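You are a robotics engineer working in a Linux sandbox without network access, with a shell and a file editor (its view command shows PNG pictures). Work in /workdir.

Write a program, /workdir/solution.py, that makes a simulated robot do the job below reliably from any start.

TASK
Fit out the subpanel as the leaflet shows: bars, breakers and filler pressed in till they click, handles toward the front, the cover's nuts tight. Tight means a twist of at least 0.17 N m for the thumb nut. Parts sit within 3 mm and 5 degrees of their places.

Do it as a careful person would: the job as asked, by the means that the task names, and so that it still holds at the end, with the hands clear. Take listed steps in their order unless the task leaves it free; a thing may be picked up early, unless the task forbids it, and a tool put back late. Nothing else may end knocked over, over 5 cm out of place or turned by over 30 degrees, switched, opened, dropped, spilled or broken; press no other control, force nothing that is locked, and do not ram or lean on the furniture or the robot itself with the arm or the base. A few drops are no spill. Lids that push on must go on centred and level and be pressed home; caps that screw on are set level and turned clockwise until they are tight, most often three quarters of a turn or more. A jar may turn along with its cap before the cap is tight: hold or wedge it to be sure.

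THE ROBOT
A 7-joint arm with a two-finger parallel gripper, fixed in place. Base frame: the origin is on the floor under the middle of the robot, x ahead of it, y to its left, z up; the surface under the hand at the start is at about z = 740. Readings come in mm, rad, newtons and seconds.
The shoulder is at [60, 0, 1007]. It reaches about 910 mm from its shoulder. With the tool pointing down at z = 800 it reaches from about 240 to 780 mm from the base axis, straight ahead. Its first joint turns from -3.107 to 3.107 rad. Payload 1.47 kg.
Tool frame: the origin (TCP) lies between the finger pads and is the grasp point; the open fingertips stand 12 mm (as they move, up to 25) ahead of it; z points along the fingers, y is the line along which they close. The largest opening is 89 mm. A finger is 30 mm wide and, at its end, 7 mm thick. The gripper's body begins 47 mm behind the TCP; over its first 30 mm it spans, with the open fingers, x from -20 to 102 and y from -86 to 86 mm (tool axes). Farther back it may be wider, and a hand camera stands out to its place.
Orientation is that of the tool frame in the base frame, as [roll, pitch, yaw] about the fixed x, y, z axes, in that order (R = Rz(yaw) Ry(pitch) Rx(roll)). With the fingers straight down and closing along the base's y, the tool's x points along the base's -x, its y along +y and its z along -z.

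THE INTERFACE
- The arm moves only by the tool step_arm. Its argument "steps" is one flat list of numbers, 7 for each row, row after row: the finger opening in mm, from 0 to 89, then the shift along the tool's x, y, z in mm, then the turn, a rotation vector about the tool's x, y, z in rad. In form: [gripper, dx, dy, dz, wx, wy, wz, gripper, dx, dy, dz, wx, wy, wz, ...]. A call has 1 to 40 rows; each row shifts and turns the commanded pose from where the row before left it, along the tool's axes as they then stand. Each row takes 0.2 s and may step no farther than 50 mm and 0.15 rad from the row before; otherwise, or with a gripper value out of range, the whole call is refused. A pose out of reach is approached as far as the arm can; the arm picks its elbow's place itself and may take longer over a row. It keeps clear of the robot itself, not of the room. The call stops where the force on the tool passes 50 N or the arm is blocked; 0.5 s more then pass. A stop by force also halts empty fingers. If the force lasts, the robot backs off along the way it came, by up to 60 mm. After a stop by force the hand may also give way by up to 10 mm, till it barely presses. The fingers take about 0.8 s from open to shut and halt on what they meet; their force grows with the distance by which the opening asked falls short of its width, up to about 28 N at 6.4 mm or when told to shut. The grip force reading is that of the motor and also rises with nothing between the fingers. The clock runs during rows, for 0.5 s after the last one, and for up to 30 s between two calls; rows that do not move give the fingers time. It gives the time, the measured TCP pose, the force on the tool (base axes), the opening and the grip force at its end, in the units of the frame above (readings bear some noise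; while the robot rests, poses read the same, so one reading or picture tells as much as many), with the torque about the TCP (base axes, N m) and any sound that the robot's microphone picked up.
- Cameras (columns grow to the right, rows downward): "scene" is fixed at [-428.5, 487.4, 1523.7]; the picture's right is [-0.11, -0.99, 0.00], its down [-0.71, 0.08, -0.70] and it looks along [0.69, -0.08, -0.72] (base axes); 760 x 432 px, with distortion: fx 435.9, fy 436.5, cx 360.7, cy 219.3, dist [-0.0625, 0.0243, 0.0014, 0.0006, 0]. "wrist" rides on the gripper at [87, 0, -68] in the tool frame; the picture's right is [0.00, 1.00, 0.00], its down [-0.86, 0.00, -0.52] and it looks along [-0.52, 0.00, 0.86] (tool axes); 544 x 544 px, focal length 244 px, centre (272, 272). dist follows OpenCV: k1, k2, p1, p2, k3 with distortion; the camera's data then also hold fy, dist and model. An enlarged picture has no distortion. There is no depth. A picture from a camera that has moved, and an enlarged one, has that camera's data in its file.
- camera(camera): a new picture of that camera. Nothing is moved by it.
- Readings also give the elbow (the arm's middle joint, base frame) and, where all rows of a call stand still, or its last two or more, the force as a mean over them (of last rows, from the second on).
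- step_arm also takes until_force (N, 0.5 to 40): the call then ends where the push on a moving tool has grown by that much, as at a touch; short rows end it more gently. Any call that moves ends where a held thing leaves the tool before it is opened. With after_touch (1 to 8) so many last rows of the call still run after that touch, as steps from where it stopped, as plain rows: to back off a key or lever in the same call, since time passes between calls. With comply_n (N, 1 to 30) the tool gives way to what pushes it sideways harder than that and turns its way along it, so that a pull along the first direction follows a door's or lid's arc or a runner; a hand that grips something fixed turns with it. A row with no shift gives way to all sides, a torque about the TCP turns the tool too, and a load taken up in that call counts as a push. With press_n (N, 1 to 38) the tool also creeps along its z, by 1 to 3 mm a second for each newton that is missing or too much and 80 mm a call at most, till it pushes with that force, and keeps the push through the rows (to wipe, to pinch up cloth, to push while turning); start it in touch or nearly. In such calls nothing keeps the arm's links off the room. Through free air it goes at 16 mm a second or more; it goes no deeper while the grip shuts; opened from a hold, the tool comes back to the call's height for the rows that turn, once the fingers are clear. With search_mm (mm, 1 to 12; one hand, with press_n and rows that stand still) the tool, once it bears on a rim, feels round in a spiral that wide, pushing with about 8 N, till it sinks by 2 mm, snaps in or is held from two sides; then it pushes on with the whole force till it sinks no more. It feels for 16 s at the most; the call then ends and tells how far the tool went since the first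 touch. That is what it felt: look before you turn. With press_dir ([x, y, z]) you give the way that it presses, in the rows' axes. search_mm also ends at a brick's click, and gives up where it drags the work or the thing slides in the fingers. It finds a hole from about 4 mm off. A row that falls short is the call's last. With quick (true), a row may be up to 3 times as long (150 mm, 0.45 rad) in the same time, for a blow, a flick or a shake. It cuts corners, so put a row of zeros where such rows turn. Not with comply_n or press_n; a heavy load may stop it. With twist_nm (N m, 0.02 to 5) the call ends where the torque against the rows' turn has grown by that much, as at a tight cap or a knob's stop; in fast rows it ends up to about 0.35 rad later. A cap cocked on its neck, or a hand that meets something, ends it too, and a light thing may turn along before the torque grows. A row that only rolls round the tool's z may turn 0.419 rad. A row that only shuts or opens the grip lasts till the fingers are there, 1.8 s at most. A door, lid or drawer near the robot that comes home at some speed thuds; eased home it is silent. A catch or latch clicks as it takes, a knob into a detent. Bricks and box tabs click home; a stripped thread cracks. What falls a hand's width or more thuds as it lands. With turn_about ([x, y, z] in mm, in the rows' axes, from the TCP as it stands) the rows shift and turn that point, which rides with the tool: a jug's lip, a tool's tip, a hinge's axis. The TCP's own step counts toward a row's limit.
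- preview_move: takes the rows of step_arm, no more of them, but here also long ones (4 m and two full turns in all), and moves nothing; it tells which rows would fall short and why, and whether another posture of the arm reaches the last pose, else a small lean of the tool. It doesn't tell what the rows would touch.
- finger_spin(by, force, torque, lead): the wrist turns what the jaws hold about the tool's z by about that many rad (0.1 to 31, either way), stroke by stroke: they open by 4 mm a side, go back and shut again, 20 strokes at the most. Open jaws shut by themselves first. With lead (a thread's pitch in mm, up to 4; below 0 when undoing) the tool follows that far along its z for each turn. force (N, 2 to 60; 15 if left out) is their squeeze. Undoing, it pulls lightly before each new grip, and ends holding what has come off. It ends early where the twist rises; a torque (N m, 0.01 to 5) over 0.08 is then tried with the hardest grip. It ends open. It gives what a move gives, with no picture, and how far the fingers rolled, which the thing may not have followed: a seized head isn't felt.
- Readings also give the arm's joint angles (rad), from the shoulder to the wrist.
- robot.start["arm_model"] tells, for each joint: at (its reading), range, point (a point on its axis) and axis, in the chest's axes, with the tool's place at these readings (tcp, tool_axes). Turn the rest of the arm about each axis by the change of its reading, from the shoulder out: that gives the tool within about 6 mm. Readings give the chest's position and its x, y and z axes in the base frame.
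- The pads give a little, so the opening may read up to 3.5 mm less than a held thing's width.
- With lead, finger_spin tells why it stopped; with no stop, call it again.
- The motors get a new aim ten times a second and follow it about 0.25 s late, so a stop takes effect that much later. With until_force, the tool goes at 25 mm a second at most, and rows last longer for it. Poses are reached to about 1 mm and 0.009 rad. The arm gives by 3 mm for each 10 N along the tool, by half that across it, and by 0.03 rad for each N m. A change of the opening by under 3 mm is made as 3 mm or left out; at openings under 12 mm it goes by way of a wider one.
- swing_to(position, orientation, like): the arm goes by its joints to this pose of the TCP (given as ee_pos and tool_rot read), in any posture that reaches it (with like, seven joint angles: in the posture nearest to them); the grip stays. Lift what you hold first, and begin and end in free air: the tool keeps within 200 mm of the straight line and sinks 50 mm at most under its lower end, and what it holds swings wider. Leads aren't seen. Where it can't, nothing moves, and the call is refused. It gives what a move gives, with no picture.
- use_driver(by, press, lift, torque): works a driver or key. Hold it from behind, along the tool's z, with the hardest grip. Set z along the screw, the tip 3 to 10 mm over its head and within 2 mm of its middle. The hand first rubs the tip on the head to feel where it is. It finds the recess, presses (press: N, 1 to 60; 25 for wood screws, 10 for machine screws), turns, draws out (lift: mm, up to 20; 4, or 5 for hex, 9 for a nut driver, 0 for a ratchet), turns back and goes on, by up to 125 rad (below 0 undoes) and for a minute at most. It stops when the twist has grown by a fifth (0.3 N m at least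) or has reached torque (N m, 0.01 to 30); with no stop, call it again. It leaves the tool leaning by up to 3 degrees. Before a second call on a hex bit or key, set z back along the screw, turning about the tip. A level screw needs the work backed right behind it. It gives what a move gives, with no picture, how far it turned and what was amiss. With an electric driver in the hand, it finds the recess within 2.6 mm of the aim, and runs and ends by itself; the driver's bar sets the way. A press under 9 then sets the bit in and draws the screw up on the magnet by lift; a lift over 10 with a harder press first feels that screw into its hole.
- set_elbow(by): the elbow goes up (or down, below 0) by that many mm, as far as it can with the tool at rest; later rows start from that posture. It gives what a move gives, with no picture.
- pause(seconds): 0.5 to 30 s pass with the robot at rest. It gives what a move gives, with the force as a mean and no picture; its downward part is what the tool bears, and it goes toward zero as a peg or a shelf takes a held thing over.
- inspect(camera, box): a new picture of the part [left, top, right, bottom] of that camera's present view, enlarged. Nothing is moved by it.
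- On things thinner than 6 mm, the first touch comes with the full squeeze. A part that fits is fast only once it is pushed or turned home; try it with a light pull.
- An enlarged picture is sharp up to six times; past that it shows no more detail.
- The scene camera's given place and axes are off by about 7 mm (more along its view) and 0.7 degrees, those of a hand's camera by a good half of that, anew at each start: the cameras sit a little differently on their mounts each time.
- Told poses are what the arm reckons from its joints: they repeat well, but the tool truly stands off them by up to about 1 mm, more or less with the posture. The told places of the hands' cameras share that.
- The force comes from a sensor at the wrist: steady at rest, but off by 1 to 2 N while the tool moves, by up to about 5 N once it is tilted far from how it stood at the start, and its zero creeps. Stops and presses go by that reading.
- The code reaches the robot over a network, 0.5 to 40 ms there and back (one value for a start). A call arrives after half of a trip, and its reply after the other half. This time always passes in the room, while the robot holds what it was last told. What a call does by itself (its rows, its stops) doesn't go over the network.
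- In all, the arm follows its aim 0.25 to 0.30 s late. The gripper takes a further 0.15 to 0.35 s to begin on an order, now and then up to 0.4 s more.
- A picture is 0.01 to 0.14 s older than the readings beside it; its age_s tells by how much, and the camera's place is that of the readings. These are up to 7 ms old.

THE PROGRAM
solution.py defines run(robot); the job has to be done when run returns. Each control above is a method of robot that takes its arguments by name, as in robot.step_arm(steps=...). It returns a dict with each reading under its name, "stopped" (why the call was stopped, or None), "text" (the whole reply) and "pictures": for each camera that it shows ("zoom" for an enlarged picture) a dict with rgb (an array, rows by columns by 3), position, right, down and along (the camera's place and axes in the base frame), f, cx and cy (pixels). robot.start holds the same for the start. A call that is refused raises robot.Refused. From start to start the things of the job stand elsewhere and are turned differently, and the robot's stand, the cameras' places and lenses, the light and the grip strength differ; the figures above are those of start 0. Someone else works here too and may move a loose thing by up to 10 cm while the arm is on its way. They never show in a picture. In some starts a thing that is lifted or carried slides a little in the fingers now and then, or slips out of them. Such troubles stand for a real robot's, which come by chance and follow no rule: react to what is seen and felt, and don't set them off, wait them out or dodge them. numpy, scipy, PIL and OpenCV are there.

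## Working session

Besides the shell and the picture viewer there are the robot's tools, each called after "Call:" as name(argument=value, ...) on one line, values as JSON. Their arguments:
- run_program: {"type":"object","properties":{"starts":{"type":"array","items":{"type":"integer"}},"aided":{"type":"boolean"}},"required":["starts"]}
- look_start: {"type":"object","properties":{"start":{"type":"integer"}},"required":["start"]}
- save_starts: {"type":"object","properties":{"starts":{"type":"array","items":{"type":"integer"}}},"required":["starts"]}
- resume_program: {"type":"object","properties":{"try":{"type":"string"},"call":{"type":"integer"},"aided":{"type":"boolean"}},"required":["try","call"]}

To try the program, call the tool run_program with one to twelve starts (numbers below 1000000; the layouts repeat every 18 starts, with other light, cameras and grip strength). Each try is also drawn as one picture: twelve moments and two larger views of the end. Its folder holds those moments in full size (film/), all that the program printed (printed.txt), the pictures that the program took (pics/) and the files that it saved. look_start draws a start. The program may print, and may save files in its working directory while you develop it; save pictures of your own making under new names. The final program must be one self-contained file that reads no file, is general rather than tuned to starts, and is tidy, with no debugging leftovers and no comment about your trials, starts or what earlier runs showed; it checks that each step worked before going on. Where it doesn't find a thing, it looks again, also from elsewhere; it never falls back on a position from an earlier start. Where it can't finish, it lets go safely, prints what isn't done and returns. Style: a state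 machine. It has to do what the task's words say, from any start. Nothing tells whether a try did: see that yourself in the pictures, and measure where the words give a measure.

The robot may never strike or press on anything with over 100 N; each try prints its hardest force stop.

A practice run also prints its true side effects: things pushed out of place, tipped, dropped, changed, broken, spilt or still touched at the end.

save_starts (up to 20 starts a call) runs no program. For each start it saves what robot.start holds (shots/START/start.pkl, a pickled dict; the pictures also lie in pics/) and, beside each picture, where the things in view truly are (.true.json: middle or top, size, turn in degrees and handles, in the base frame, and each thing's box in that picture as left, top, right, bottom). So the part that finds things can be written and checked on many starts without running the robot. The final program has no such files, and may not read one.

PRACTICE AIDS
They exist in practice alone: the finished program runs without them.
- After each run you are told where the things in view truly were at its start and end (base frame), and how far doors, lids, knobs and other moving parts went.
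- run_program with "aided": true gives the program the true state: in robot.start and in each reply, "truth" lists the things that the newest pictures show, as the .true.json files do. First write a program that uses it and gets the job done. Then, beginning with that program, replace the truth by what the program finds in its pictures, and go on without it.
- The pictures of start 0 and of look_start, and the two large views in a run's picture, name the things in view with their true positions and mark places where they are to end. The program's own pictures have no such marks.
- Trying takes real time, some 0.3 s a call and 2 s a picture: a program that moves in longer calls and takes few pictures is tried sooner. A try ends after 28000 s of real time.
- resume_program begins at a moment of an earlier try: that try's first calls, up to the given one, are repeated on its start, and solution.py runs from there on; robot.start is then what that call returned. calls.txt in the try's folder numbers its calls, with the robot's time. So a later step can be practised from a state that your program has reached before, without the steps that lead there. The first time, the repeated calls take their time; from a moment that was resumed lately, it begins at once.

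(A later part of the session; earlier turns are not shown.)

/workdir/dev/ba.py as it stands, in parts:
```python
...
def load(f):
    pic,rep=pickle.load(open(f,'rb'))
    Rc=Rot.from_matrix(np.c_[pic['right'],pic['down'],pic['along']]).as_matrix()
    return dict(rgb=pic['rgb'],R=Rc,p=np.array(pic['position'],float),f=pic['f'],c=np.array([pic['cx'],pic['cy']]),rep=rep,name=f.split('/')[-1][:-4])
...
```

```bash
cd /workdir; cat src/a_geom.py src/b_models.py
```

```text
"""Fits out the kitchen subpanel as its leaflet shows.

The hand's camera finds the box and the parts by fitting their shapes to its pictures. A state
machine then takes the parts in the leaflet's order: it looks at a part, stands it up or brings
it within reach if need be, takes it, measures how it sits in the fingers, and presses it in
till it clicks (or, for a nut, runs it down till it is tight).

Lengths are in mm, angles in rad; a pose is a 4 x 4 matrix. The panel frame has its origin on
the bench under the middle of the box, x along the slots from 1 to 8, y to the back, z up.
"""
import itertools
from dataclasses import dataclass
from functools import lru_cache

import cv2
import numpy as np
from scipy import ndimage
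from scipy.spatial import ConvexHull
from scipy.spatial.transform import Rotation

# ---------------------------------------------------------------- poses

EX, EY, EZ = np.eye(3)
DEG = np.pi / 180


def pose(position=(0, 0, 0), rotation=None):
    T = np.eye(4)
    T[:3, 3] = position
    if rotation is not None:
        T[:3, :3] = rotation
    return T


def shift(x=0.0, y=0.0, z=0.0):
    return pose((x, y, z))


def turn(vector):
    return pose(rotation=cv2.Rodrigues(np.asarray(vector, float))[0])


def flat(x, y, z, yaw):
    return shift(x, y, z) @ turn(EZ * yaw)


def inverse(T):
    return pose(-T[:3, :3].T @ T[:3, 3], T[:3, :3].T)


def apply(T, points):
    return np.asarray(points, float) @ T[:3, :3].T + T[:3, 3]


def twist(six):
    """The pose made of a shift and a rotation vector."""
    return shift(*six[:3]) @ turn(six[3:])


def rotation_vector(T):
    return Rotation.from_matrix(T[:3, :3]).as_rotvec()


def unit(vector):
    return np.asarray(vector, float) / np.linalg.norm(vector)


def heading(vector):
    return np.arctan2(vector[1], vector[0])


def level(angle):
    return np.array([np.cos(angle), np.sin(angle), 0.0])


def leaning(side, lean=0.0):
    """The hand with its camera toward the level vector side; lean > 0 tips the camera down."""
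    z = -EZ * np.cos(lean) - side * np.sin(lean)
    x = side * np.cos(lean) - EZ * np.sin(lean)
    return pose(rotation=np.c_[x, np.cross(z, x), z])


def moved(T, vector):
    return shift(*vector) @ T


# ---------------------------------------------------------------- shapes

class Piece:
    """A convex solid, given by its corners."""

    def __init__(self, corners, paint=None):
        self.corners = np.asarray(corners, float)
        self.paint = paint
        self.hull = ConvexHull(self.corners)
        self.planes = np.unique(self.hull.equations.round(5), axis=0)
        self.low, self.high = self.corners.min(0), self.corners.max(0)

    def edges(self):
        """Each sharp edge, as its two ends and the normals of its two faces."""
        hull = self.hull
        for i, (face, others) in enumerate(zip(hull.simplices, hull.neighbors)):
            for k, j in enumerate(others):
                normals = hull.equations[[i, j], :3]
                if i < j and normals[0] @ normals[1] < 0.999:
                    yield (*self.corners[np.delete(face, k)], *normals)

    def hides(self, eye, points):
        """Whether the solid lies between the eye and each point."""
        start = self.planes[:, :3] @ eye + self.planes[:, 3] + 0.12
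        slope = (points - eye) @ self.planes[:, :3].T
        t = -start / np.where(np.abs(slope) < 1e-9, 1e-9, slope)
        enter = np.where(slope < 0, t, 0).max(1)
        leave = np.where(slope >= 0, t, 1).min(1)
        return np.maximum(enter, 0) < np.minimum(leave, 1)

    def distance(self, points):
        """A lower bound of each point's distance; below 0 inside."""
        faces = (points @ self.planes[:, :3].T + self.planes[:, 3]).max(1)
        beyond = np.maximum(np.maximum(self.low - points, points - self.high), 0)
        return np.where(faces > 0, np.maximum(faces, np.linalg.norm(beyond, axis=1)), faces)

    def skin(self, step):
        """Points all over the surface, at most about step apart."""
        points = []
        for a, b, c in self.corners[self.hull.simplices]:
            n = int(max(np.linalg.norm(e) for e in (b - a, c - a, c - b)) / step) + 1
            i, j = np.array([(i, j) for i in range(n + 1) for j in range(n + 1 - i)]).T / n
            points.append(a + np.outer(i, b - a) + np.outer(j, c - a))
        points = np.vstack([self.corners] + points)
        first = np.unique(np.round(points / (0.8 * step)), axis=0, return_index=True)[1]
        return points[np.union1d(first, np.arange(len(self.corners)))]


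def block(xs, ys, zs, paint=None):
    return Piece(list(itertools.product(xs, ys, zs)), paint)


def prism(xs, profile, paint=None):
    """A profile in y and z, drawn out along x."""
    return Piece([(x, y, z) for x in xs for y, z in profile], paint)


def circle(centre, radius, normal=EZ, n=12):
    a = unit(np.cross(normal, EY if abs(normal[1]) < 0.9 else EX))
    angles = np.arange(n) * 2 * np.pi / n
    return centre + radius * (np.outer(np.cos(angles), a) + np.outer(np.sin(angles), np.cross(normal, a)))


def rectangle(xs, ys, z):
    return np.array([(xs[0], ys[0], z), (xs[1], ys[0], z), (xs[1], ys[1], z), (xs[0], ys[1], z)], float)


def both(a):
    return (-a, a)


@dataclass
class Mark:
    """A flat, convex patch on a surface: a label, a hole, a screw's head."""
    outline: np.ndarray
    normal: np.ndarray
    paint: str = None
    weight: float = 1.0


class Shape:
    """Solid pieces and marks, with sample points along the edges that a camera can make out."""

    def __init__(self, pieces, marks=(), step=2.5, outlined=True):
        self.pieces, self.marks = pieces, marks
        self.corners = np.vstack([p.corners for p in pieces])
        self.low, self.high = self.corners.min(0), self.corners.max(0)
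        self.middle = (self.low + self.high) / 2
        lines = [(*e, 1.0, True) for p in pieces if outlined for e in p.edges()]
        lines += [(a, b, m.normal, m.normal, m.weight, False)
                  for m in marks for a, b in zip(m.outline, np.roll(m.outline, 1, 0))]
        rows = []
        for a, b, left, right, weight, solid in lines:
            length = np.linalg.norm(b - a)
            n = max(1, round(length / step))
            if length > 2.5 or not solid:
                rows += [np.r_[a + (b - a) * (i + 0.5) / n, (b - a) / length, left, right, weight, solid]
                         for i in range(n)]
        rows = np.array(rows).reshape(-1, 14)
        self.points, self.tangents, self.left, self.right = (rows[:, i:i + 3] for i in (0, 3, 6, 9))
        self.weights, self.solid = rows[:, 12], rows[:, 13] > 0

    def hides(self, eye, points):
        hidden = np.zeros(len(points), bool)
        for piece in self.pieces:
            hidden |= piece.hides(eye, points)
        return hidden

    def distance(self, points):
        return np.min([piece.distance(points) for piece in self.pieces], axis=0)

    @lru_cache(maxsize=None)
    def skin(self, step):
        return np.vstack([piece.skin(step) for piece in self.pieces])


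# ---------------------------------------------------------------- the things of the job

BENCH_Z = 740.0
SLOT_PITCH, SLOT_Y, PAN_Z = 25.4, 26.5, 21.0
HOLDER_X, HOLDER_Y = 55.0, -60.3
STUD_X, STUD_Y, RIM_Z = 124.0, -10.3, 70.0
SHOULDER_Z, NOSE_Z, NOSE_LENGTH, BREAKER_LENGTH = 45.5, 57.8, 42.0, 74.0
HANDLE_Y = -36.0


def slot_x(number):
    return (number - 4.5) * SLOT_PITCH


def breaker_shape(poles, body, handle, button=None):
    """Origin under the middle of the foot; the handle sits toward -y."""
    half = poles * SLOT_PITCH / 2 - 0.35
    end, nose = BREAKER_LENGTH / 2, NOSE_LENGTH / 2
    grip = 5.5 if poles == 1 else 20.0
    pieces = [
        prism(both(half), [(s * y, z) for s in both(1)
                           for y, z in ((end - 1.5, 0), (end, 1.5), (end, SHOULDER_Z))], body),
        prism(both(half), [(s * y, z) for s in both(1)
                           for y, z in ((nose, SHOULDER_Z), (nose, NOSE_Z - 1.2), (nose - 1.2, NOSE_Z))], body),
        block(both(grip - 0.3), (-14.3, -7.7), (NOSE_Z, 67.0), handle)]
    if button:
        pieces.append(block(both(5.8), (8.3, 15.9), (NOSE_Z, NOSE_Z + 1.6), button))
    marks = [Mark(circle((x, -29.5, SHOULDER_Z + 0.5), 3.7), EZ, 'metal')
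             for x in (np.arange(poles) - (poles - 1) / 2) * SLOT_PITCH]
    marks += [Mark(circle((s * half, y, z), 2.0, s * EX, 8), s * EX, None, 0.7)
              for s in both(1) for y, z in ((-28.5, 17.7), (28.5, 38.0))]
    return Shape(pieces, marks)


def bar_shape():
    xs = np.arange(-30, 31, 12)
    marks = [Mark(circle((x, s * 5, 8), 2.5, s * EY, 8), s * EY, 'black', 1.5) for x in xs for s in both(1)]
    marks += [Mark(circle((x, 0, 16.6), 3.2, EZ, 8), EZ, 'brass') for x in xs]
    return Shape([block(both(40), both(5), (0, 16), 'metal')], marks)


def nut_shape():
    body = Piece(np.vstack([circle((0, 0, z), 12.1, n=16) for z in (0.5, 14.3)]), 'black')
    return Shape([body], [Mark(circle((0, 0, 14.8), 3.2), EZ, None, 1.5)])


def filler_shape():
    return Shape([block(both(12), both(26), (5, 7.3), 'black'), block(both(11.5), both(21.5), (0, 5), 'black'),
                  block(both(3), both(14), (7.3, 19.6), 'black')], step=2.0)


def cover_shape():
    """Origin under the middle of the sheet."""
    pieces = [block(both(144), both(99), (0, 2), 'grey'),
              block(both(35), (HANDLE_Y - 4, HANDLE_Y + 4), (2, 21.5), 'black')]
    marks = [Mark(rectangle(both(102.2), (4.5, 48.4), 2), EZ, 'gap'),
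             Mark(rectangle(both(101.8), (56, 68.7), 2), EZ, 'white'),
             Mark(rectangle(both(50), (-87.3, -57.3), 2), EZ, 'yellow')]
    marks += [Mark(circle((x, STUD_Y, 2), 3.5), EZ, None) for x in both(STUD_X)]
    return Shape(pieces, marks, step=5.0)


def box_shape():
    pieces = [block(both(155), both(109), (0, 12)), block(both(140), both(94), (12, 15)),
              block(both(107.5), (-16, 69), (15, PAN_Z)),
              block(both(107.5), (-16, -12), (PAN_Z, 35)), block(both(107.5), (65, 69), (PAN_Z, 35))]
    marks = [Mark(rectangle(both(102), (-31, -18.4), 15), EZ, None, 2.0),
             Mark(rectangle(both(140), both(94), RIM_Z - 0.4), EZ)]
    for s in both(1):
        pieces += [block((s * 138, s * 140), both(94), (15, RIM_Z - 0.4)),
                   block(both(140), (s * 92, s * 94), (15, RIM_Z - 0.4)),
                   block((s * 112.3, s * 138), (STUD_Y - 12, STUD_Y + 12), (RIM_Z - 3, RIM_Z - 1)),
                   block((s * STUD_X - 3, s * STUD_X + 3), (STUD_Y - 3, STUD_Y + 3), (RIM_Z - 1, 83)),
                   block((s * 10, s * 100), (HOLDER_Y - 9, HOLDER_Y + 9), (15, PAN_Z))]
        marks.append(Mark(rectangle((s * 112.3, s * 138), (STUD_Y - 12, STUD_Y + 12), RIM_Z - 1), EZ, None, 2.0))
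    marks += [Mark(np.array([(s * 107.5, -9, PAN_Z), (s * 107.5, 62, PAN_Z)]), EZ, None, 0.7) for s in both(1)]
    return Shape(pieces, marks, step=4.0, outlined=False)


SHAPES = {
    'double breaker': breaker_shape(2, 'black', 'red'),
    'single breaker': breaker_shape(1, 'black', 'blue'),
    'arc fault breaker': breaker_shape(1, 'grey', 'black', 'green'),
    'ground fault breaker': breaker_shape(1, 'white', 'black', 'yellow'),
    'terminal bar': bar_shape(),
    'thumb nut': nut_shape(),
    'filler plate': filler_shape(),
    'panel cover': cover_shape(),
}
BOX = box_shape()

# ---------------------------------------------------------------- the hand

OPEN = 89.0
CAMERA_AT = np.array([87.0, 0.0, -68.0])
CAMERA_PITCH = 0.545


def tip_reach(opening):
    """How far the fingertips stand ahead of the TCP; the fingers swing on 55 mm links."""
    return float(np.sqrt(55 ** 2 - (opening / 2 - 9) ** 2) - 29.5)


@lru_cache(maxsize=None)
def finger_shape(opening):
    y, z = opening / 2, tip_reach(opening)
    pieces = []
    for s in both(1):
        pieces += [block(both(15), (s * y, s * (y + 7)), (z - 38, z)),
                   block(both(9), (s * (y + 6), s * (y + 11.5)), (z - 40, z - 7)),
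                   prism(both(11), [(s * a, b) for a, b in (
                       (y + 4, z - 38), (y + 15, z - 38), (y + 34, z - 59), (y + 42, z - 76), (y + 40, z - 84),
                       (35, -95), (min(y + 3, 13), -72), (y + 3, z - 48))])]
    return Shape(pieces, outlined=False)


PALM = Shape([
    Piece([(s * x, t * y, z) for s in both(1) for t in both(1)
           for x, y, z in ((19, 46, -47), (38, 52, -120), (40, 44, -150))]),
    block((-66, -25), both(22), (-130, -82)),
    Piece([(x, y, z) for y in both(24) for x, z in ((72, -72), (101, -53), (116, -80), (86, -100))]),
    Piece([(x, y, z) for y in both(8) for x, z in ((35, -128), (35, -108), (90, -95), (85, -80))]),
], outlined=False)
```

```bash
cd /workdir; cat src/c_vision.py; cat dev/lib.py; cat dev/base.py dev/kin.py
```

```text
# ---------------------------------------------------------------- pictures

class View:
    """A picture of the hand's camera. mount is the correction of the camera's told pose."""

    def __init__(self, picture, tool, opening, mount):
        self.rgb = np.ascontiguousarray(picture['rgb'][..., :3])
        axes = Rotation.from_matrix(np.c_[picture['right'], picture['down'], picture['along']])
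        self.told = pose(picture['position'], axes.as_matrix())
        self.camera = self.told @ mount
        self.f = float(picture['f'])
        self.centre = np.array([picture['cx'], picture['cy']], float) - 0.5
        self.tool, self.opening = tool, round(opening)
        self.size = np.array(self.rgb.shape[1::-1])
        self.logs = np.log(cv2.GaussianBlur(self.rgb.astype(np.float32), (0, 0), 0.8) + 14)

    def pixels(self, local):
        """The pixels of points given in the camera's frame."""
        return self.centre + self.f * local[..., :2] / np.maximum(local[..., 2:], 1.0)

    def project(self, points):
        return self.pixels(apply(inverse(self.camera), points))

    def inside(self, pixels, border=3):
        return ((pixels > border) & (pixels < self.size - 1 - border)).all(-1)

    def outline(self, T, corners):
        """The outline of a convex solid in the picture, for drawing with 3 bits of fraction."""
        pixels = np.clip(self.project(apply(T, corners)), -4000, 4000)
        return cv2.convexHull(np.round(pixels * 8).astype(np.int32))

    def draw(self, canvas, T, shape, value=1):
        for piece in shape.pieces:
            if apply(inverse(self.camera) @ T, piece.corners)[:, 2].min() > 1:
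                cv2.fillConvexPoly(canvas, self.outline(T, piece.corners), value, shift=3)
        return canvas

    def blank(self):
        return np.zeros(self.rgb.shape[:2], np.uint8)

    def hand_mask(self, margin=3.0):
        """Where the hand hides the view; the margin is in mm at the fingertips."""
        mask = self.draw(self.blank(), self.tool, finger_shape(self.opening))
        mask[max(0, int(self.centre[1] + 0.68 * self.f)):] = 1
        return cv2.distanceTransform(1 - mask, cv2.DIST_L2, 3) <= margin * self.f / 110


def sample(image, pixels, border=0):
    """The image's values at an array of pixels (rows x columns x 2)."""
    pixels = pixels.astype(np.float32)
    return cv2.remap(image, pixels[..., 0], pixels[..., 1], cv2.INTER_LINEAR,
                     borderMode=cv2.BORDER_CONSTANT, borderValue=(border,) * 3)


def plan_grid(frame, xs, ys, cell, z=0.0):
    """Base-frame points of a raster that lies level in frame; columns run along x."""
    x, y = np.meshgrid(np.arange(*xs, cell), np.arange(*ys, cell))
    return apply(frame, np.stack([x, y, np.full_like(x, z, dtype=float)], -1))


# ---------------------------------------------------------------- fitting a shape to edges

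class EdgeFit:
    """Finds the numbers x for which a shape's edges lie on the edges in some views.

    place(x, view) gives the shape's pose in that view's camera frame; x starts at 0, and
    spread is how far each number is expected to be off."""

    STEP = 0.5

    def __init__(self, shape, views, place, spread, others=(), margin=3.0):
        self.shape, self.views, self.place, self.others = shape, views, place, others
        self.spread = np.asarray(spread, float)
        self.x = np.zeros(len(spread))
        self.masks = [view.hand_mask(margin) for view in views]
        self.support = self.seen = 0.0

    def visible(self, view, mask, T):
        """The weight of each edge sample in this view; 0 where it is hidden."""
        shape, eye = self.shape, inverse(T)[:3, 3]
        sight = eye - shape.points
        sight /= np.linalg.norm(sight, axis=1)[:, None]
        a, b = (sight * shape.left).sum(1), (sight * shape.right).sum(1)
        inner = shape.solid & (np.minimum(a, b) > 0.05)
        weights = shape.weights * np.where(inner, 0.5, 1.0) * (np.maximum(a, b) > np.where(shape.solid, 0.02, 0.25))
        pixels = view.pixels(apply(T, shape.points))
        weights *= view.inside(pixels)
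        i = np.flatnonzero(weights)
        column, row = np.round(pixels[i]).astype(int).T
        hidden = mask[row, column] | shape.hides(eye, shape.points[i])
        for other, other_pose in self.others:
            to_other = inverse(other_pose) @ view.camera
            hidden |= other.hides(to_other[:3, 3], apply(to_other @ T, shape.points[i]))
        weights[i[hidden]] = 0
        return weights

    def measure(self, reach):
        """Edge strength across each visible sample, and how x moves the sample that way."""
        found = []
        n = int(reach / self.STEP) + 2
        for view, mask in zip(self.views, self.masks):
            T = self.place(self.x, view)
            weights = self.visible(view, mask, T)
            i = np.flatnonzero(weights)
            if len(i) < 5:
                continue
            points = self.shape.points[i]
            local = apply(T, points)
            pixels = view.pixels(local)
            along = view.pixels(apply(T, points + self.shape.tangents[i])) - pixels
            length = np.linalg.norm(along, axis=1)[:, None] + 1e-9
            across = along[:, ::-1] * (1, -1) / length
            scale = view.f / local[:, 2:]
            slopes = [((view.pixels(apply(self.place(self.x + d, view), points)) - pixels) * across / scale).sum(1)
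                      for d in np.diag(self.spread * 1e-3)]
            line = pixels[:, None] + (across * scale)[:, None] * (np.arange(-n, n + 1) * self.STEP)[:, None]
            values = sum(sample(view.logs, line + k * along[:, None]) for k in (-0.7, 0, 0.7)) / 3
            strength = np.linalg.norm(values[:, 2:] - values[:, :-2], axis=2) * view.inside(line[:, 1:-1], 2)
            found.append((strength, np.array(slopes).T * 1e3, weights[i] * np.minimum(1, 2 * length / scale)[:, 0]))
        return [np.concatenate(part) for part in zip(*found)] if found else None

    def search(self, axes, reach):
        """Tries a grid of changes, given in spreads as one list of values for each number."""
        found = self.measure(reach)
        if found is None:
            return self
        strength, slopes, weights = found
        every = slice(None, None, len(weights) // 600 + 1)
        merit = ndimage.maximum_filter1d(strength / (strength + 0.15), 3, axis=1)[every]
        merit = np.pad(merit * weights[every, None], ((0, 0), (1, 1)))
        axes = list(axes) + [[0]] * (len(self.x) - len(axes))
        grid = np.array(list(itertools.product(*axes)), np.float32)
        totals = []
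        for chunk in np.array_split(grid, len(grid) // 2000 + 1):
            bins = np.rint(chunk @ slopes[every].T.astype(np.float32) / self.STEP).astype(int) + merit.shape[1] // 2
            totals.append(merit[np.arange(len(merit)), np.clip(bins, 0, merit.shape[1] - 1)].sum(1))
        self.x = self.x + grid[np.argmax(np.concatenate(totals))] * self.spread
        return self

    def refine(self, widths=(1.2, 0.8, 0.6, 0.5)):
        """Draws the samples to the nearest strong edges, within ever smaller widths."""
        for width in widths:
            found = self.measure(3 * width + 0.5)
            if found is None:
                self.support = self.seen = 0.0
                break
            strength, slopes, weights = found
            before, here, after = strength[:, :-2], strength[:, 1:-1], strength[:, 2:]
            offsets = (np.arange(here.shape[1]) - here.shape[1] // 2) * self.STEP
            offsets = offsets + self.STEP * (after - before) / (2 * np.maximum(2 * here - before - after, 1e-6))
            merit = np.where((here >= before) & (here > after), here ** 2 / (here ** 2 + 0.08 ** 2), 0)
            change, rows = np.zeros(len(self.x)), np.arange(len(weights))
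            for _ in range(5):
                miss = offsets - (slopes @ change)[:, None]
                pull = merit * np.exp(-0.5 * (miss / width) ** 2)
                best = (pull * np.sqrt(here)).argmax(1)
                w = weights * pull[rows, best] / width ** 2
                self.information = slopes.T @ (slopes * w[:, None]) + np.eye(len(change))
                change = np.linalg.solve(self.information, slopes.T @ (w * offsets[rows, best]) - self.x / self.spread)
            self.x = self.x + change * self.spread
            self.seen = weights.sum()
            self.support = float(weights @ pull.max(1) / self.seen)
        return self


def steps(reach, step):
    return np.arange(-reach, reach + 1e-9, step)


def slide(T, shape, x):
    """T shifted along the bench, turned about the shape's middle and raised."""
    middle = apply(T, shape.middle)
    return flat(*(middle + (x[0], x[1], x[3])), x[2]) @ moved(T, -middle)


def fit_resting(shape, T, views, others=(), reach=5.0, lift=0.15):
    """The pose of a thing that rests near T, and the fit that gave it."""
    radius = np.linalg.norm(shape.high - shape.low) / 2
    fit = EdgeFit(shape, views, lambda x, view: inverse(view.camera) @ slide(T, shape, x),
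                  (reach, reach, reach / radius, lift), others)
    if reach > 6:
        fit.search([steps(1, 0.125)] * 3, 2.4 * reach)
    fit.search([steps(min(1, 4 / reach), 0.8 / reach)] * 3, 10).refine()
    return slide(T, shape, fit.x), fit


# ---------------------------------------------------------------- finding the box

def spot_box(view):
    """The box's rough pose, by the dark pan, white strip and holders on its floor, and a score."""
    cell, half = 3.0, 48
    x, y = np.meshgrid(*[np.arange(-half, half + 1) * cell] * 2)
    centre = view.camera[:3, 3] * (1, 1, 0)
    points = plan_grid(shift(*centre), both(540), both(540), cell, BENCH_Z + 18)
    plan = sample(view.logs.mean(2) + 0.5 * (view.logs[..., 0] - view.logs[..., 2]), view.project(points), 4.5)
    best = (-1, None)
    for yaw in np.arange(0, 360, 4) * DEG:
        u, v = x * np.cos(yaw) + y * np.sin(yaw), y * np.cos(yaw) - x * np.sin(yaw)
        pattern = np.full(x.shape, 4.5, np.float32)
        pattern[(abs(u) < 108) & (v > -17) & (v < 69)] = 3.8
        pattern[(abs(u) < 102) & (v > -31) & (v < -18)] = 5.3
        pattern[(abs(abs(u) - HOLDER_X) < 45) & (abs(v - HOLDER_Y) < 9)] = 3.9
        floor = ((abs(u) < 122) & (abs(v) < 78)).astype(np.float32)
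        pattern = (pattern - pattern[floor > 0].mean()) * floor
        match, total, squares = (cv2.matchTemplate(a, b, cv2.TM_CCORR) for a, b in (
            (plan - 4.5, pattern), (plan - 4.5, floor), ((plan - 4.5) ** 2, floor)))
        variance = np.maximum(squares - total ** 2 / floor.sum(), 0.02 * floor.sum())
        score = match / np.sqrt(variance * (pattern ** 2).sum())
        row, column = np.unravel_index(score.argmax(), score.shape)
        if score[row, column] > best[0]:
            best = (float(score[row, column]), flat(*points[row + half, column + half, :2], BENCH_Z, yaw))
    return best[1], best[0]


def calibrate(panel, views):
    """The panel's pose and the camera's mount, from views of the empty box taken all round."""
    def place(x, view):
        return inverse(view.told @ twist(x[4:])) @ slide(panel, BOX, x)

    for view in views:
        view.camera = view.told
    marks = [(fit_resting(BOX, panel, [view], reach=12, lift=4)[0], view) for view in views]
    spread = np.array([10, 10, 0.05, 2.0, 4, 4, 4, 0.007, 0.007, 0.007])
    corners = np.vstack([mark.outline for mark in BOX.marks])

    def misses(x):
        return np.concatenate([(view.pixels(apply(place(x, view), corners)) - view.project(apply(T, corners))).ravel()
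                               for T, view in marks])

    x = np.zeros(len(spread))
    for width in (20, 8, 4, 2):
        miss = misses(x)
        slopes = np.array([misses(x + d) - miss for d in np.diag(spread * 1e-3)]).T * 1e3
        w = 1 / (width ** 2 + miss ** 2)
        x -= spread * np.linalg.solve(slopes.T @ (slopes * w[:, None]) + np.eye(len(x)),
                                      slopes.T @ (w * miss) + x / spread)
    fit = EdgeFit(BOX, views, place, spread, margin=6)
    fit.x = x
    fit.refine((1.5, 1.2, 0.9, 0.7, 0.5, 0.5))
    return slide(panel, BOX, fit.x), twist(fit.x[4:]), fit.support

import glob,pickle,sys,os,json,time
for _f in sorted(glob.glob('/workdir/src/[a-y]_*.py')): exec(compile(open(_f).read(),_f,'exec'))
np.set_printoptions(suppress=True,precision=3,linewidth=170)
CAM=pose((87.45,0,-67.6),np.c_[EY,(-.8555,0,-.5178),(-.5178,0,.8555)])
def loadv(f,mount=np.eye(4),gap=None):
    pic,rep=pickle.load(open(f,'rb'))[:2]
    told=pose(pic['position'],Rotation.from_matrix(np.c_[pic['right'],pic['down'],pic['along']]).as_matrix())
    v=View(pic,told@inverse(CAM),gap or rep.get('finger_gap',88),mount); v.name=os.path.basename(f)[:-4]; v.rep=rep
    return v
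def overlay(v,items=(),scale=1.,gam=.7,hand=False,others=()):
    im=(255*(v.rgb/255.)**gam).astype(np.uint8)
    if hand:
        m=v.hand_mask(0.01).astype(np.uint8); im[cv2.morphologyEx(m,cv2.MORPH_GRADIENT,np.ones((2,2)))>0]=(0,255,255)
    im=cv2.resize(im,None,fx=scale,fy=scale,interpolation=cv2.INTER_CUBIC)
    for shape,T in items:
        f=EdgeFit(shape,[v],None,[1],others,margin=1); w=f.visible(v,f.masks[0],inverse(v.camera)@T)
        for u in (v.project(apply(T,shape.points[w>0]))+.5)*scale-.5: cv2.circle(im,(int(u[0]*8),int(u[1]*8)),5,(255,0,255),-1,cv2.LINE_AA,3)
    return im
def show(ims,cols,f='/tmp/m.png'):
    h=max(i.shape[0] for i in ims); w=max(i.shape[1] for i in ims)
    out=np.zeros((h*((len(ims)+cols-1)//cols),w*cols,3),np.uint8)
    for j,i in enumerate(ims):
        if i.ndim==2: i=np.repeat(i[...,None],3,2)
        out[j//cols*h:j//cols*h+i.shape[0],j%cols*w:j%cols*w+i.shape[1]]=i
    cv2.imwrite(f,out[:,:,::-1])
def xyt(T): return np.r_[T[:3,3],heading(T[:3,0])/DEG]
import numpy as np, cv2, pickle
from scipy.spatial.transform import Rotation as Rot

def rpy(r): return Rot.from_euler('xyz', r).as_matrix()
def Rz(a): return Rot.from_rotvec([0,0,a]).as_matrix()
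DOWN = np.diag([-1.,1.,-1.])
def down(yaw=0., pitch=0.):
    return Rz(yaw) @ DOWN @ Rot.from_rotvec([0,pitch,0]).as_matrix()

class Arm:
    def __init__(s, robot):
        s.r = robot; s.take(robot.start); s.grip = 88.
        s.n=0
    def take(s, rep):
        s.rep = rep
        if 'ee_pos' in rep:
            s.p = np.array(rep['ee_pos'], float); s.R = rpy(rep['tool_rot'])
        return rep
    def rows(s, p, R, step=45., turn=0.14, p0=None, R0=None):
        p0 = s.p if p0 is None else p0; R0 = s.R if R0 is None else R0
        rv = Rot.from_matrix(R0.T @ R).as_rotvec(); d = np.asarray(p,float)-p0
        n = max(1,int(np.ceil(max(np.linalg.norm(d)/step, np.linalg.norm(rv)/turn))))
        out=[]
        for i in range(n):
            Ri = R0 @ Rot.from_rotvec(rv*i/n).as_matrix()
            out.append([s.grip,*(Ri.T@d/n),*(rv/n)])
        return out
    def run(s, rows, **kw):
        for i in range(0,len(rows),40):
            rep = s.take(s.r.step_arm(steps=[float(v) for r in rows[i:i+40] for v in r], **kw))
            if rep['stopped']: break
        return rep
    def go(s, p, R=None, step=45., turn=0.14, **kw):
        R = s.R if R is None else R
        rep = s.run(s.rows(p,R,step,turn), **kw)
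        print('go',np.round(p,1),'err',np.round(s.p-p,1),np.round(Rot.from_matrix(R.T@s.R).as_rotvec(),3),rep['stopped'],rep['wrist_force'],'t',rep['time_s'],'q',rep['joint angles'],list(rep['pictures']))
        return rep
    def jaw(s, g, n=5):
        s.grip=g
        return s.run([[g,0,0,0,0,0,0]]*n)
    def snap(s, name, box=None, cam='wrist'):
        rep = s.r.camera(camera=cam) if box is None else s.r.inspect(camera=cam, box=[int(b) for b in box])
        pic = list(rep['pictures'].values())[0]
        pickle.dump((pic,{k:v for k,v in rep.items() if k!='pictures'}),open(name+'.pkl','wb'))
        cv2.imwrite(name+'.png', pic['rgb'][:,:,::-1])
        return pic

CAM_P = np.array([87.,0,-68.]); CAM_PITCH=0.545
def project(pic, P):
    d = np.asarray(P,float)-pic['position']
    z = d@pic['along']
    return np.stack([pic['cx']+pic['f']*(d@pic['right'])/z, pic['cy']+pic['f']*(d@pic['down'])/z],-1)
def view(a, name, target, dist, yaw=0., lean=0., size=120., go=True):
    """camera at dist from the target, leaning forward by lean"""
    R = down(yaw, CAM_PITCH-lean)
    along = R@np.array([-np.sin(CAM_PITCH),0,np.cos(CAM_PITCH)])
    p = np.asarray(target,float)-dist*along-R@CAM_P
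    if go: a.go(p,R)
    h = max(46,244.4*size/2/dist)
    return a.snap(name,[272-h,272-h,272+h,272+h])
class Kin:
    def __init__(s, start):
        m = start['arm_model']
        s.at = np.array(m['at']); s.lim = np.array(m['range'])
        C = np.array(start['chest axes']).T; c = np.array(start['chest position'])
        s.pt = np.array(m['point'])@C.T + c
        s.ax = np.array(m['axis'])@C.T; s.ax /= np.linalg.norm(s.ax,axis=1)[:,None]
        s.tcp = C@np.array(m['tcp'])+c
        s.Rt = Rot.from_matrix(C@np.array(m['tool_axes']).T).as_matrix()
    def fk(s,q):
        R=np.eye(3); t=np.zeros(3); P=[]; A=[]
        for i in range(7):
            P.append(R@s.pt[i]+t); A.append(R@s.ax[i])
            Ri=cv2.Rodrigues(s.ax[i]*(q[i]-s.at[i]))[0]
            t=R@(s.pt[i]-Ri@s.pt[i])+t; R=R@Ri
        return R@s.tcp+t, R@s.Rt, np.array(P), np.array(A)
    def ik(s,p,R,q0=None):
        az=np.arctan2(p[1],p[0]-60)
        q=np.array([az,0.2,0,1.3,0,1.2,0.]) if q0 is None else np.array(q0,float)
        if q0 is None:
            Rq=s.fk(q)[1]; x=Rq.T@R[:,0]; q[6]=np.arctan2(x[1],x[0])
        free=[0,1,3,4,5,6]
        for it in range(60):
            pp,RR,P,A=s.fk(q)
            e=np.r_[(p-pp)/300,cv2.Rodrigues(R@RR.T)[0].ravel()]
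            if np.abs(e).max()<1e-3: break
            J=np.vstack([np.cross(A,pp-P).T/300,A.T])[:,free]
            d=J.T@np.linalg.solve(J@J.T+1e-3*np.eye(6),e)
            q[free]+=d*min(1,0.5/np.abs(d).max())
        else: return None
        q[6]=(q[6]+np.pi)%(2*np.pi)-np.pi
        return q
def swing(a,K,p,R):
    q=K.ik(np.asarray(p,float),R)
    if q is None: print('no ik',p); return False
    try:
        rep=a.take(a.r.swing_to(position=[float(v) for v in p],orientation=[float(v) for v in Rot.from_matrix(R).as_euler('xyz')],like=[float(v) for v in q]))
    except a.r.Refused as e:
        print('refused',e); return False
    print('swing',np.round(a.p-p,1),np.round(q,2),np.round(rep['joint angles'],2),rep['time_s'],rep['stopped'])
    return True
def sview(a,K, name, target, dist, yaw=0., lean=0., size=120.):
    R = down(yaw, CAM_PITCH-lean)
    along = R@np.array([-np.sin(CAM_PITCH),0,np.cos(CAM_PITCH)])
    p = np.asarray(target,float)-dist*along-R@CAM_P
    if swing(a,K,p,R):
        h = min(272,max(46,244.4*size/2/dist))
        return a.snap(name,[272-h,272-h,272+h,272+h])
```

View /workdir/start0/pics/000_scene.png

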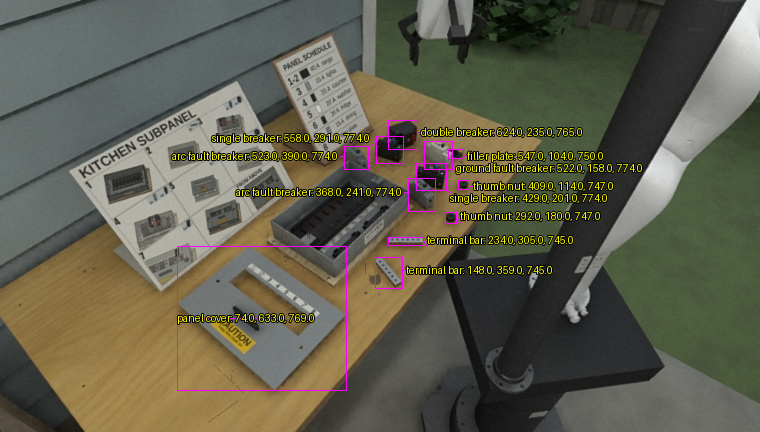

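```bash
cd /workdir; ls runs/006_start1 runs/005_start1 shots/1 shots/1/pics; cat shots/1/pics/*scene.true.json | head -60; cat dev/x.py dev/e1.py; cat /tmp/t.py
```

```text
runs/005_start1:
af_obl.pkl
af_obl.png
af_top.pkl
af_top.png
afl_top.pkl
afl_top.png
bar_obl.pkl
bar_obl.png
bar_top.pkl
bar_top.png
box_obl.pkl
box_obl.png
box_oblL.pkl
box_oblL.png
box_oblR.pkl
box_oblR.png
box_top.pkl
box_top.png
box_topL.pkl
box_topL.png
box_topR.pkl
box_topR.png
calls.txt
cov_obl.pkl
cov_obl.png
cov_top.pkl
cov_top.png
d_obl.pkl
d_obl.png
d_top.pkl
d_top.png
f_obl.pkl
f_obl.png
f_top.pkl
f_top.png
film
film.png
gf_obl.pkl
gf_obl.png
gf_top.pkl
gf_top.png
nut_top.pkl
nut_top.png
pics
printed.txt
s_obl.pkl
s_obl.png
s_top.pkl
s_top.png
solution.py

runs/006_start1:
B0.pkl
B0.png
B0_0.pkl
B0_0.png
B0_1.pkl
B0_1.png
B0_2.pkl
B0_2.png
B0_3.pkl
B0_3.png
B1.pkl
B1.png
B2.pkl
B2.png
B2_0.pkl
B2_0.png
B2_1.pkl
B2_1.png
B2_2.pkl
B2_2.png
B2_3.pkl
B2_3.png
B3.pkl
B3.png
B3_0.pkl
B3_0.png
B3_1.pkl
B3_1.png
B3_2.pkl
B3_2.png
B3_3.pkl
B3_3.png
B4.pkl
B4.png
B5.pkl
B5.png
B6.pkl
B6.png
B6_0.pkl
B6_0.png
B6_1.pkl
B6_1.png
B6_2.pkl
B6_2.png
B6_3.pkl
B6_3.png
B7.pkl
B7.png
B7_0.pkl
B7_0.png
B7_1.pkl
B7_1.png
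B7_2.pkl
B7_2.png
B7_3.pkl
B7_3.png
B8.pkl
B8.png
B9.pkl
B9.png
Gf10.pkl
Gf10.png
Gf42.pkl
Gf42.png
Gf88.pkl
Gf88.png
Gs42.pkl
Gs42.png
W0.pkl
W0.png
W10.pkl
W10.png
W25.pkl
W25.png
W42.pkl
W42.png
W74.pkl
W74.png
W88.pkl
W88.png
calls.txt
film
film.png
pics
printed.txt
solution.py

shots/1:
pics
start.pkl

shots/1/pics:
000_scene.json
000_scene.png
000_scene.true.json
000_wrist.json
000_wrist.png
000_wrist.true.json
{"time_s": 0.0, "things": [{"name": "panel cover", "centre": [450.0, 295.0, 769.0], "size": [288.0, 198.0, 22.0], "yaw": -180.0, "tilt": 0, "foot_top_z": [758.0, 780.0], "box": [187, 250, 356, 389]}, {"name": "terminal bar", "centre": [297.0, 58.0, 745.0], "size": [80.0, 10.0, 18.0], "yaw": 139.0, "tilt": 90, "foot_top_z": [740.0, 750.0], "box": [380, 246, 400, 279]}, {"name": "terminal bar", "centre": [301.0, -91.0, 745.0], "size": [80.0, 10.0, 18.0], "yaw": -19.0, "tilt": 90, "foot_top_z": [740.0, 750.0], "box": [402, 205, 431, 230]}, {"name": "double breaker", "centre": [578.0, -372.0, 774.0], "size": [50.0, 74.0, 68.0], "yaw": -68.0, "tilt": 0, "foot_top_z": [740.0, 807.0], "box": [358, 102, 385, 129]}, {"name": "arc fault breaker", "centre": [392.0, -185.0, 774.0], "size": [25.0, 74.0, 68.0], "yaw": -93.0, "tilt": 0, "foot_top_z": [740.0, 807.0], "box": [386, 161, 415, 190]}, {"name": "single breaker", "centre": [462.0, -240.0, 774.0], "size": [25.0, 74.0, 68.0], "yaw": -93.0, "tilt": 0, "foot_top_z": [740.0, 807.0], "box": [372, 141, 400, 165]}, {"name": "ground fault breaker", "centre": [308.0, -377.0, 752.0], "size": [25.0, 74.0, 68.0], "yaw": -45.0, "tilt": 90, "foot_top_z": [740.0, 765.0], "box": [440, 135, 471, 158]}, {"name": "single breaker", "centre": [448.0, -318.0, 774.0], "size": [25.0, 74.0, 68.0], "yaw": -90.0, "tilt": 0, "foot_top_z": [740.0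, 807.0], "box": [389, 127, 417, 153]}, {"name": "arc fault breaker", "centre": [581.0, -220.0, 752.0], "size": [25.0, 74.0, 68.0], "yaw": -121.0, "tilt": 90, "foot_top_z": [740.0, 765.0], "box": [334, 134, 362, 159]}, {"name": "filler plate", "centre": [474.0, -452.0, 750.0], "size": [24.0, 52.0, 20.0], "yaw": -29.0, "tilt": 0, "foot_top_z": [740.0, 760.0], "box": [405, 111, 423, 123]}, {"name": "thumb nut", "centre": [279.0, -208.0, 747.0], "size": [25.0, 25.0, 15.0], "yaw": -79.0, "tilt": 0, "foot_top_z": [740.0, 755.0], "box": [438, 185, 448, 194]}, {"name": "thumb nut", "centre": [288.0, -149.0, 747.0], "size": [25.0, 25.0, 15.0], "yaw": -155.0, "tilt": 0, "foot_top_z": [740.0, 755.0], "box": [425, 198, 436, 208]}]}def tip(g): return 12+np.sqrt(55**2-(35.465-(88.9-g)/2)**2)-42.04
BOX=np.array([480.5,-1.5,740]); RB=Rz(-np.pi/2)
def B(u,v,z): return BOX+RB@np.array([u,v,z])
def toolR(ydir,tilt=0.):
    y=np.array([ydir[0],ydir[1],0.]); y/=np.linalg.norm(y); z=np.array([0,0,-1.])
    return np.c_[np.cross(y,z),y,z]@Rot.from_rotvec([0,tilt,0]).as_matrix()
def log(a,tag=''):
    r=a.rep
    extra=[l for l in r['text'].split('\n') if l.split(':')[0] not in ('time_s','ee_pos','tool_rot','wrist_force','moment','finger_gap','finger_force','joint angles','elbow','chest position','chest axes',"joints allow a turn about the tool's z of")]
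    print(tag,'uvz',np.round(RB.T@(a.p-BOX),1),'F',np.round(RB.T@r['wrist_force'],1),'M',r['moment'],'gap',r['finger_gap'],r['finger_force'],(r['stopped'] or '')[:60],[e[:200] for e in extra if not e.startswith(('stopped','mean'))] or '')
def go(a,p,R=None,step=45,turn=.14,**kw):
    a.run(a.rows(np.asarray(p,float),a.R if R is None else R,step,turn),**kw)
def pickb(a,K,x,y,deg,off=0.,sgn=1):
    Rp=Rz(np.radians(deg)); p=np.array([x+.3,y-1.7,740+47.5+tip(42)])+Rp[:,0]*off
    R=toolR(sgn*Rp[:,1])
    swing(a,K,p+[0,0,120],R); a.jaw(60,3)
    go(a,p+[0,0,10],R); go(a,p,R,5); log(a,'at'); a.jaw(0,6); log(a,'grip')
    go(a,p+[0,0,120],R,20); log(a,'lift')
def insb(a,K,u,off=0.,sgn=1,du=0,dv=0,name='x',low=0):
    R=toolR(sgn*RB[:,1]); p=B(u+off+du,26.5+dv,21+47.5+tip(42))
    go(a,p+[0,0,100],R); go(a,p+[0,0,20],R,15); go(a,p+[0,0,20],R); a.snap(name,[136,200,408,472]); log(a,'pre')
    for i in range(26):
        a.run([[a.grip,0,0,1,0,0,0]]); log(a,'  d%d'%i)
        if a.rep['wrist_force'][2]>35 or a.rep['stopped']: break
    a.snap(name+'b',[136,200,408,472])
    a.jaw(52,5); log(a,'open'); go(a,a.p+[0,0,100],R,20); log(a,'up')
def still(a,n,**kw): return a.run([[a.grip,0,0,0,0,0,0]]*n,**kw)
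def insb(a,K,u,off=0.,sgn=1,du=0,dv=0,name='x',low=0):
    R=toolR(sgn*RB[:,1]); p=B(u+off+du,26.5+dv,21+47.5+tip(42))
    go(a,p+[0,0,100],R); go(a,p+[0,0,20],R,15); go(a,p+[0,0,20],R); log(a,'pre')
    go(a,p-[0,0,3],R,2,until_force=6); log(a,'touch')
    for f in (15,20,25,30,36):
        still(a,8,press_n=f); log(a,'press%d'%f)
    still(a,3); log(a,'still')
    go(a,a.p+[0,0,10],a.R,2,until_force=6); log(a,'pull')
    a.jaw(52,5); log(a,'open'); go(a,a.p+[0,0,100],R,20); log(a,'up')
def lean(s,th):
    """camera side toward s; hand leaning toward s by th (camera down when th>0)"""
    s=np.array([s[0],s[1],0.]); s/=np.linalg.norm(s); z=np.array([0,0,-1.])
    zz=z*np.cos(th)-s*np.sin(th); xx=s*np.cos(th)+z*np.sin(th)
    return np.c_[xx,np.cross(zz,xx),zz]
def scene(a,name,p,w=50):
    sc=a.r.start['pictures']['scene']; u=project(sc,p)
    a.snap(name,[u[0]-w*1.76,u[1]-w,u[0]+w*1.76,u[1]+w],'scene')
def grab(a,K,p,R,g0,g,name=None):
    swing(a,K,p+[0,0,120],R); a.jaw(g0,5)
    go(a,p+[0,0,10],R); go(a,p,R,5); a.jaw(0,7); log(a,'grip')
    go(a,p+[0,0,110],R,15); log(a,'lift')
    if name: a.snap(name,[136,200,408,472])
def put(a,p,R,name,fs):
    swing(a,Kin(a.r.start),p+[0,0,100],R); go(a,p+[0,0,20],R,15); go(a,p+[0,0,20],R); log(a,"pre"); a.snap(name)
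    go(a,p-[0,0,5],R,2,until_force=4); log(a,'touch'); print('  dz',a.p[2]-p[2])
    for f in fs:
        still(a,8,press_n=f); log(a,'press%d'%f)
def run(robot):
    a = Arm(robot); K=Kin(robot.start)
    grab(a,K,np.array([295.3,-38.7,740+6+tip(10)]),toolR([0,-1,0]),30,10,'barheld')
    R=toolR(RB[:,1]); put(a,B(55,-60.5,21+6+tip(10)),R,'barpre',(8,12,16,20,25))
    a.jaw(18,5); log(a,'open'); go(a,a.p+[0,0,140],R,20); log(a,'up')
    grab(a,K,np.array([450.3,293.6+36,740+20+3+tip(8)]),toolR([0,-1,0]),30,8,'covheld')
    R=toolR(RB[:,1]); go(a,a.p+[0,0,30]); put(a,B(0,-36,71+3+tip(8)),R,'covpre',(5,))
    a.jaw(25,5); log(a,'open'); go(a,a.p+[0,0,100],R,20); log(a,'up')
    sview(a,K,'cov',B(0,0,70),280,np.pi,0,330)
    sview(a,K,'f',[474,-452,750],260,np.pi-.8,0,330)
    t=[x for x in robot.camera(camera='wrist')['truth'] if x['name']=='filler plate'][0]; print(t)
    Rp=Rz(np.radians(t['yaw']))
    grab(a,K,np.array([t['centre'][0]+.3,t['centre'][1]-1.7,740+9.5+tip(8)]),toolR(-Rp[:,0]),25,8,'filheld')
    R=toolR(RB[:,0]); put(a,B(88.9,26.5,71-6+9.5+tip(8)),R,'filpre',(6,10,15,20))
    a.jaw(18,5); log(a,'open'); go(a,a.p+[0,0,140],R,20); log(a,'up')
    sview(a,K,'end',B(100,0,70),250,np.pi,0.4,130)
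exec(open('/workdir/dev/lib.py').read())
V=[loadv(f'/workdir/runs/006_start1/B{i}.pkl') for i in range(10)]
t=time.time(); T,s=spot_box(loadv('/workdir/runs/006_start1/W88.pkl')); print(xyt(T),s,time.time()-t)
for sub in (range(10),[0,2,3,6,7],[0,1,4,5,6,7],[0,2,3,8,9]):
    t=time.time(); P,M,s=calibrate(T,[V[i] for i in sub]); print(xyt(P),M[:3,3],rotation_vector(M)*1e3,s,time.time()-t)
P,M,s=calibrate(T,V)
for v in V: v.camera=v.told@M
show([overlay(V[0],[(BOX,P)],1.,hand=True),overlay(V[8],[(BOX,P)],1.,hand=True)]+[overlay(loadv(f'/workdir/runs/006_start1/W{g}.pkl',M,g),[],1.,hand=True) for g in (88,25)],2)
```

```bash
cd /workdir; cat dev/mont.py; rm -f /tmp/m.png; python dev/mont.py 3 640 $(for i in 2 3 4 5 6 7 8 9 10; do echo shots/$i/pics/000_scene.png; done); python - <<'E'
import pickle
s=pickle.load(open('/workdir/shots/1/start.pkl','rb'))
print(s.keys()); print(s['text']); print(s['arm_model'])
for i in range(18):
    s=pickle.load(open(f'/workdir/shots/{i}/start.pkl','rb'))
    print(i,s['ee_pos'],s['tool_rot'],s['joint angles'],s['chest position'],s['pictures']['scene']['position'],s['pictures']['wrist']['f'])
E
```

```text
import sys,glob,os
from PIL import Image, ImageDraw
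def mont(files,cols,size=544,out='/tmp/m.png'):
    rows=(len(files)+cols-1)//cols
    ims=[Image.open(f) for f in files]
    h=int(size*ims[0].size[1]/ims[0].size[0])
    im=Image.new('RGB',(size*cols,h*rows))
    for j,(f,i) in enumerate(zip(files,ims)):
        i=i.convert('RGB').resize((size,int(size*i.size[1]/i.size[0])),Image.LANCZOS); ImageDraw.Draw(i).text((3,3),os.path.basename(f),fill=(255,0,255))
        im.paste(i,((j%cols)*size,(j//cols)*h))
    im.save(out)
if __name__=='__main__':
    mont(sys.argv[3:],int(sys.argv[1]),int(sys.argv[2]))
dict_keys(['stopped', 'text', 'time_s', 'ee_pos', 'tool_rot', 'wrist_force', 'moment', 'finger_gap', 'finger_force', 'joint angles', 'elbow', 'chest position', 'chest axes', 'pictures', 'arm_model'])
time_s: 0.0
ee_pos: [393.3, -56.1, 1051.0]
tool_rot: [3.14, 0.002, 3.138]
wrist_force: [0.0, 0.0, 0.0]
moment: [0.0, 0.0, 0.0]
finger_gap: 88.8
finger_force: 0.1
joint angles: [1.176, -0.958, -0.853, 2.199, -0.667, 1.667, -2.621]
elbow: [12.0, -217.9, 1203.8]
chest position: [0.1, 0.0, 1007.0]
chest axes: [[1.0, 0.0004, 0.0], [-0.0004, 1.0, 0.0], [0.0, 0.0, 1.0]]
{'at': [1.17705, -0.95819, -0.85329, 2.19859, -0.66759, 1.66714, -2.62096], 'range': [[-3.05433, 3.05433], [-2.02458, 2.05949], [-3.05433, 3.05433], [-0.05236, 3.15905], [-3.05433, 3.05433], [-1.65806, 3.10669], [-3.05433, 3.05433]], 'point': [[60.0, 0.0, 0.0], [60.0, 0.0, 0.0], [-32.0, -221.4, 168.5], [12.2, -218.2, 196.7], [327.0, -94.3, 290.7], [327.0, -94.3, 290.7], [393.1, -56.6, 193.8]], 'axis': [[0.0, 0.0, 1.0], [-0.9235, 0.3837, 0.0], [-0.3139, -0.7555, 0.575], [-0.4409, 0.6524, 0.6165], [0.8649, 0.4923, 0.0976], [-0.4947, 0.869, 0.0004], [0.001, 0.0011, -1.0]], 'slides': [False, False, False, False, False, False, False], 'tcp': [393.3, -56.4, 44.0], 'tool_axes':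 [[-1.0, 0.0031, -0.001], [0.0031, 1.0, 0.0011], [0.001, 0.0011, -1.0]]}
0 [392.6, 233.1, 1119.3] [3.14, 0.0, -3.138] [0.777, -0.234, -0.14, 1.847, -0.031, 1.524, -2.505] [-0.2, 0.0, 1006.9] [-428.5  487.4 1523.7] 244.4
1 [393.3, -56.1, 1051.0] [3.14, 0.002, 3.138] [1.176, -0.958, -0.853, 2.199, -0.667, 1.667, -2.621] [0.1, 0.0, 1007.0] [  67.1  570.5 1577.9] 244.4
2 [157.2, 395.6, 1052.5] [-3.141, 0.0, -3.14] [1.319, -0.243, 0.009, 2.051, 0.002, 1.335, -1.813] [0.1, 0.0, 1007.0] [ 405.4 -230.1 1648.3] 244.4
3 [458.0, -66.8, 1042.6] [-3.141, 0.0, -3.141] [-0.682, -0.288, 0.45, 2.087, 0.129, 1.316, 2.861] [0.0, -0.0, 1007.1] [ 711.2 -299.3 1594.6] 244.4
4 [423.7, 39.5, 1092.6] [-3.142, 0.0, 3.141] [1.419, -0.752, -0.866, 2.016, -0.55, 1.656, -2.484] [0.1, -0.1, 1007.1] [-233.3  701.9 1587.1] 244.4
5 [369.0, -24.1, 1097.2] [3.142, 0.002, -3.14] [1.26, -0.984, -0.733, 2.126, -0.609, 1.806, -2.506] [0.0, -0.1, 1006.8] [ 939.7 -649.6 1653.8] 244.4
6 [399.4, 286.7, 1058.2] [3.141, -0.002, 3.14] [0.709, -0.119, -0.007, 1.908, 0.0, 1.353, -2.438] [-0.2, -0.0, 1006.9] [-634.2  677.2 1542.2] 244.4
7 [195.8, 307.5, 1058.1] [-3.14, 0.0, -3.142] [1.133, -0.487, 0.017, 2.239, 0.009, 1.391, -1.995] [-0.1, -0.1, 1006.8] [ 699.8 -337.9 1563.3] 244.4
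8 [378.2, 368.4, 1098.5] [-3.14, -0.002, 3.14] [0.857, 0.037, 0.0, 1.621, 0.0, 1.485, -2.281] [-0.0, 0.0, 1007.2] [-313.7  494.1 1556.7] 244.4
9 [342.6, -311.4, 1112.7] [3.141, 0.0, -3.141] [-0.398, -0.201, -0.38, 1.82, -0.075, 1.508, 2.374] [-0.1, 0.0, 1007.0] [ 188.9  541.2 1699.4] 244.4
10 [424.3, 323.7, 1059.7] [-3.138, 0.002, -3.14] [0.691, 0.028, 0.038, 1.742, -0.003, 1.372, -2.414] [0.0, -0.1, 1007.0] [-563.5  579.4 1470.3] 244.4
11 [39.2, 429.4, 1041.2] [-3.14, 0.0, -3.14] [1.592, -0.166, 0.024, 2.005, 0.003, 1.302, -1.527] [0.1, -0.0, 1007.1] [ 499.  -340.7 1386.1] 244.4
12 [249.4, -303.6, 1081.3] [-3.142, -0.002, -3.14] [-0.99, -0.407, -0.017, 2.112, -0.009, 1.438, 2.136] [0.0, 0.1, 1006.9] [  65.8  450.5 1702.2] 244.4
13 [279.1, 442.8, 1121.0] [3.14, 0.0, 3.142] [1.087, 0.075, 0.026, 1.51, 0.0, 1.557, -2.03] [-0.0, -0.2, 1007.0] [ 700.2 -411.9 1440.2] 244.4
14 [382.2, 261.0, 1105.0] [-3.141, 0.0, 3.142] [0.735, -0.209, -0.047, 1.868, -0.01, 1.484, -2.452] [-0.0, 0.1, 1007.2] [-434.4  482.  1450.4] 244.4
15 [342.2, 390.1, 1075.4] [-3.141, 0.0, -3.141] [0.908, 0.009, 0.038, 1.721, 0.0, 1.412, -2.197] [-0.0, 0.1, 1007.2] [-500.3  427.3 1397.3] 244.4
16 [389.7, 29.8, 1054.0] [-3.141, 0.0, 3.139] [1.368, -0.923, -0.819, 2.213, -0.623, 1.648, -2.4] [-0.1, 0.1, 1007.0] [-403.4  379.5 1400.5] 244.4
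17 [492.2, 88.2, 1048.8] [3.141, 0.0, 3.141] [1.665, -0.508, -1.189, 1.925, -0.471, 1.438, -2.548] [-0.0, -0.1, 1006.8] [-423.2  561.1 1531.8] 244.4
```

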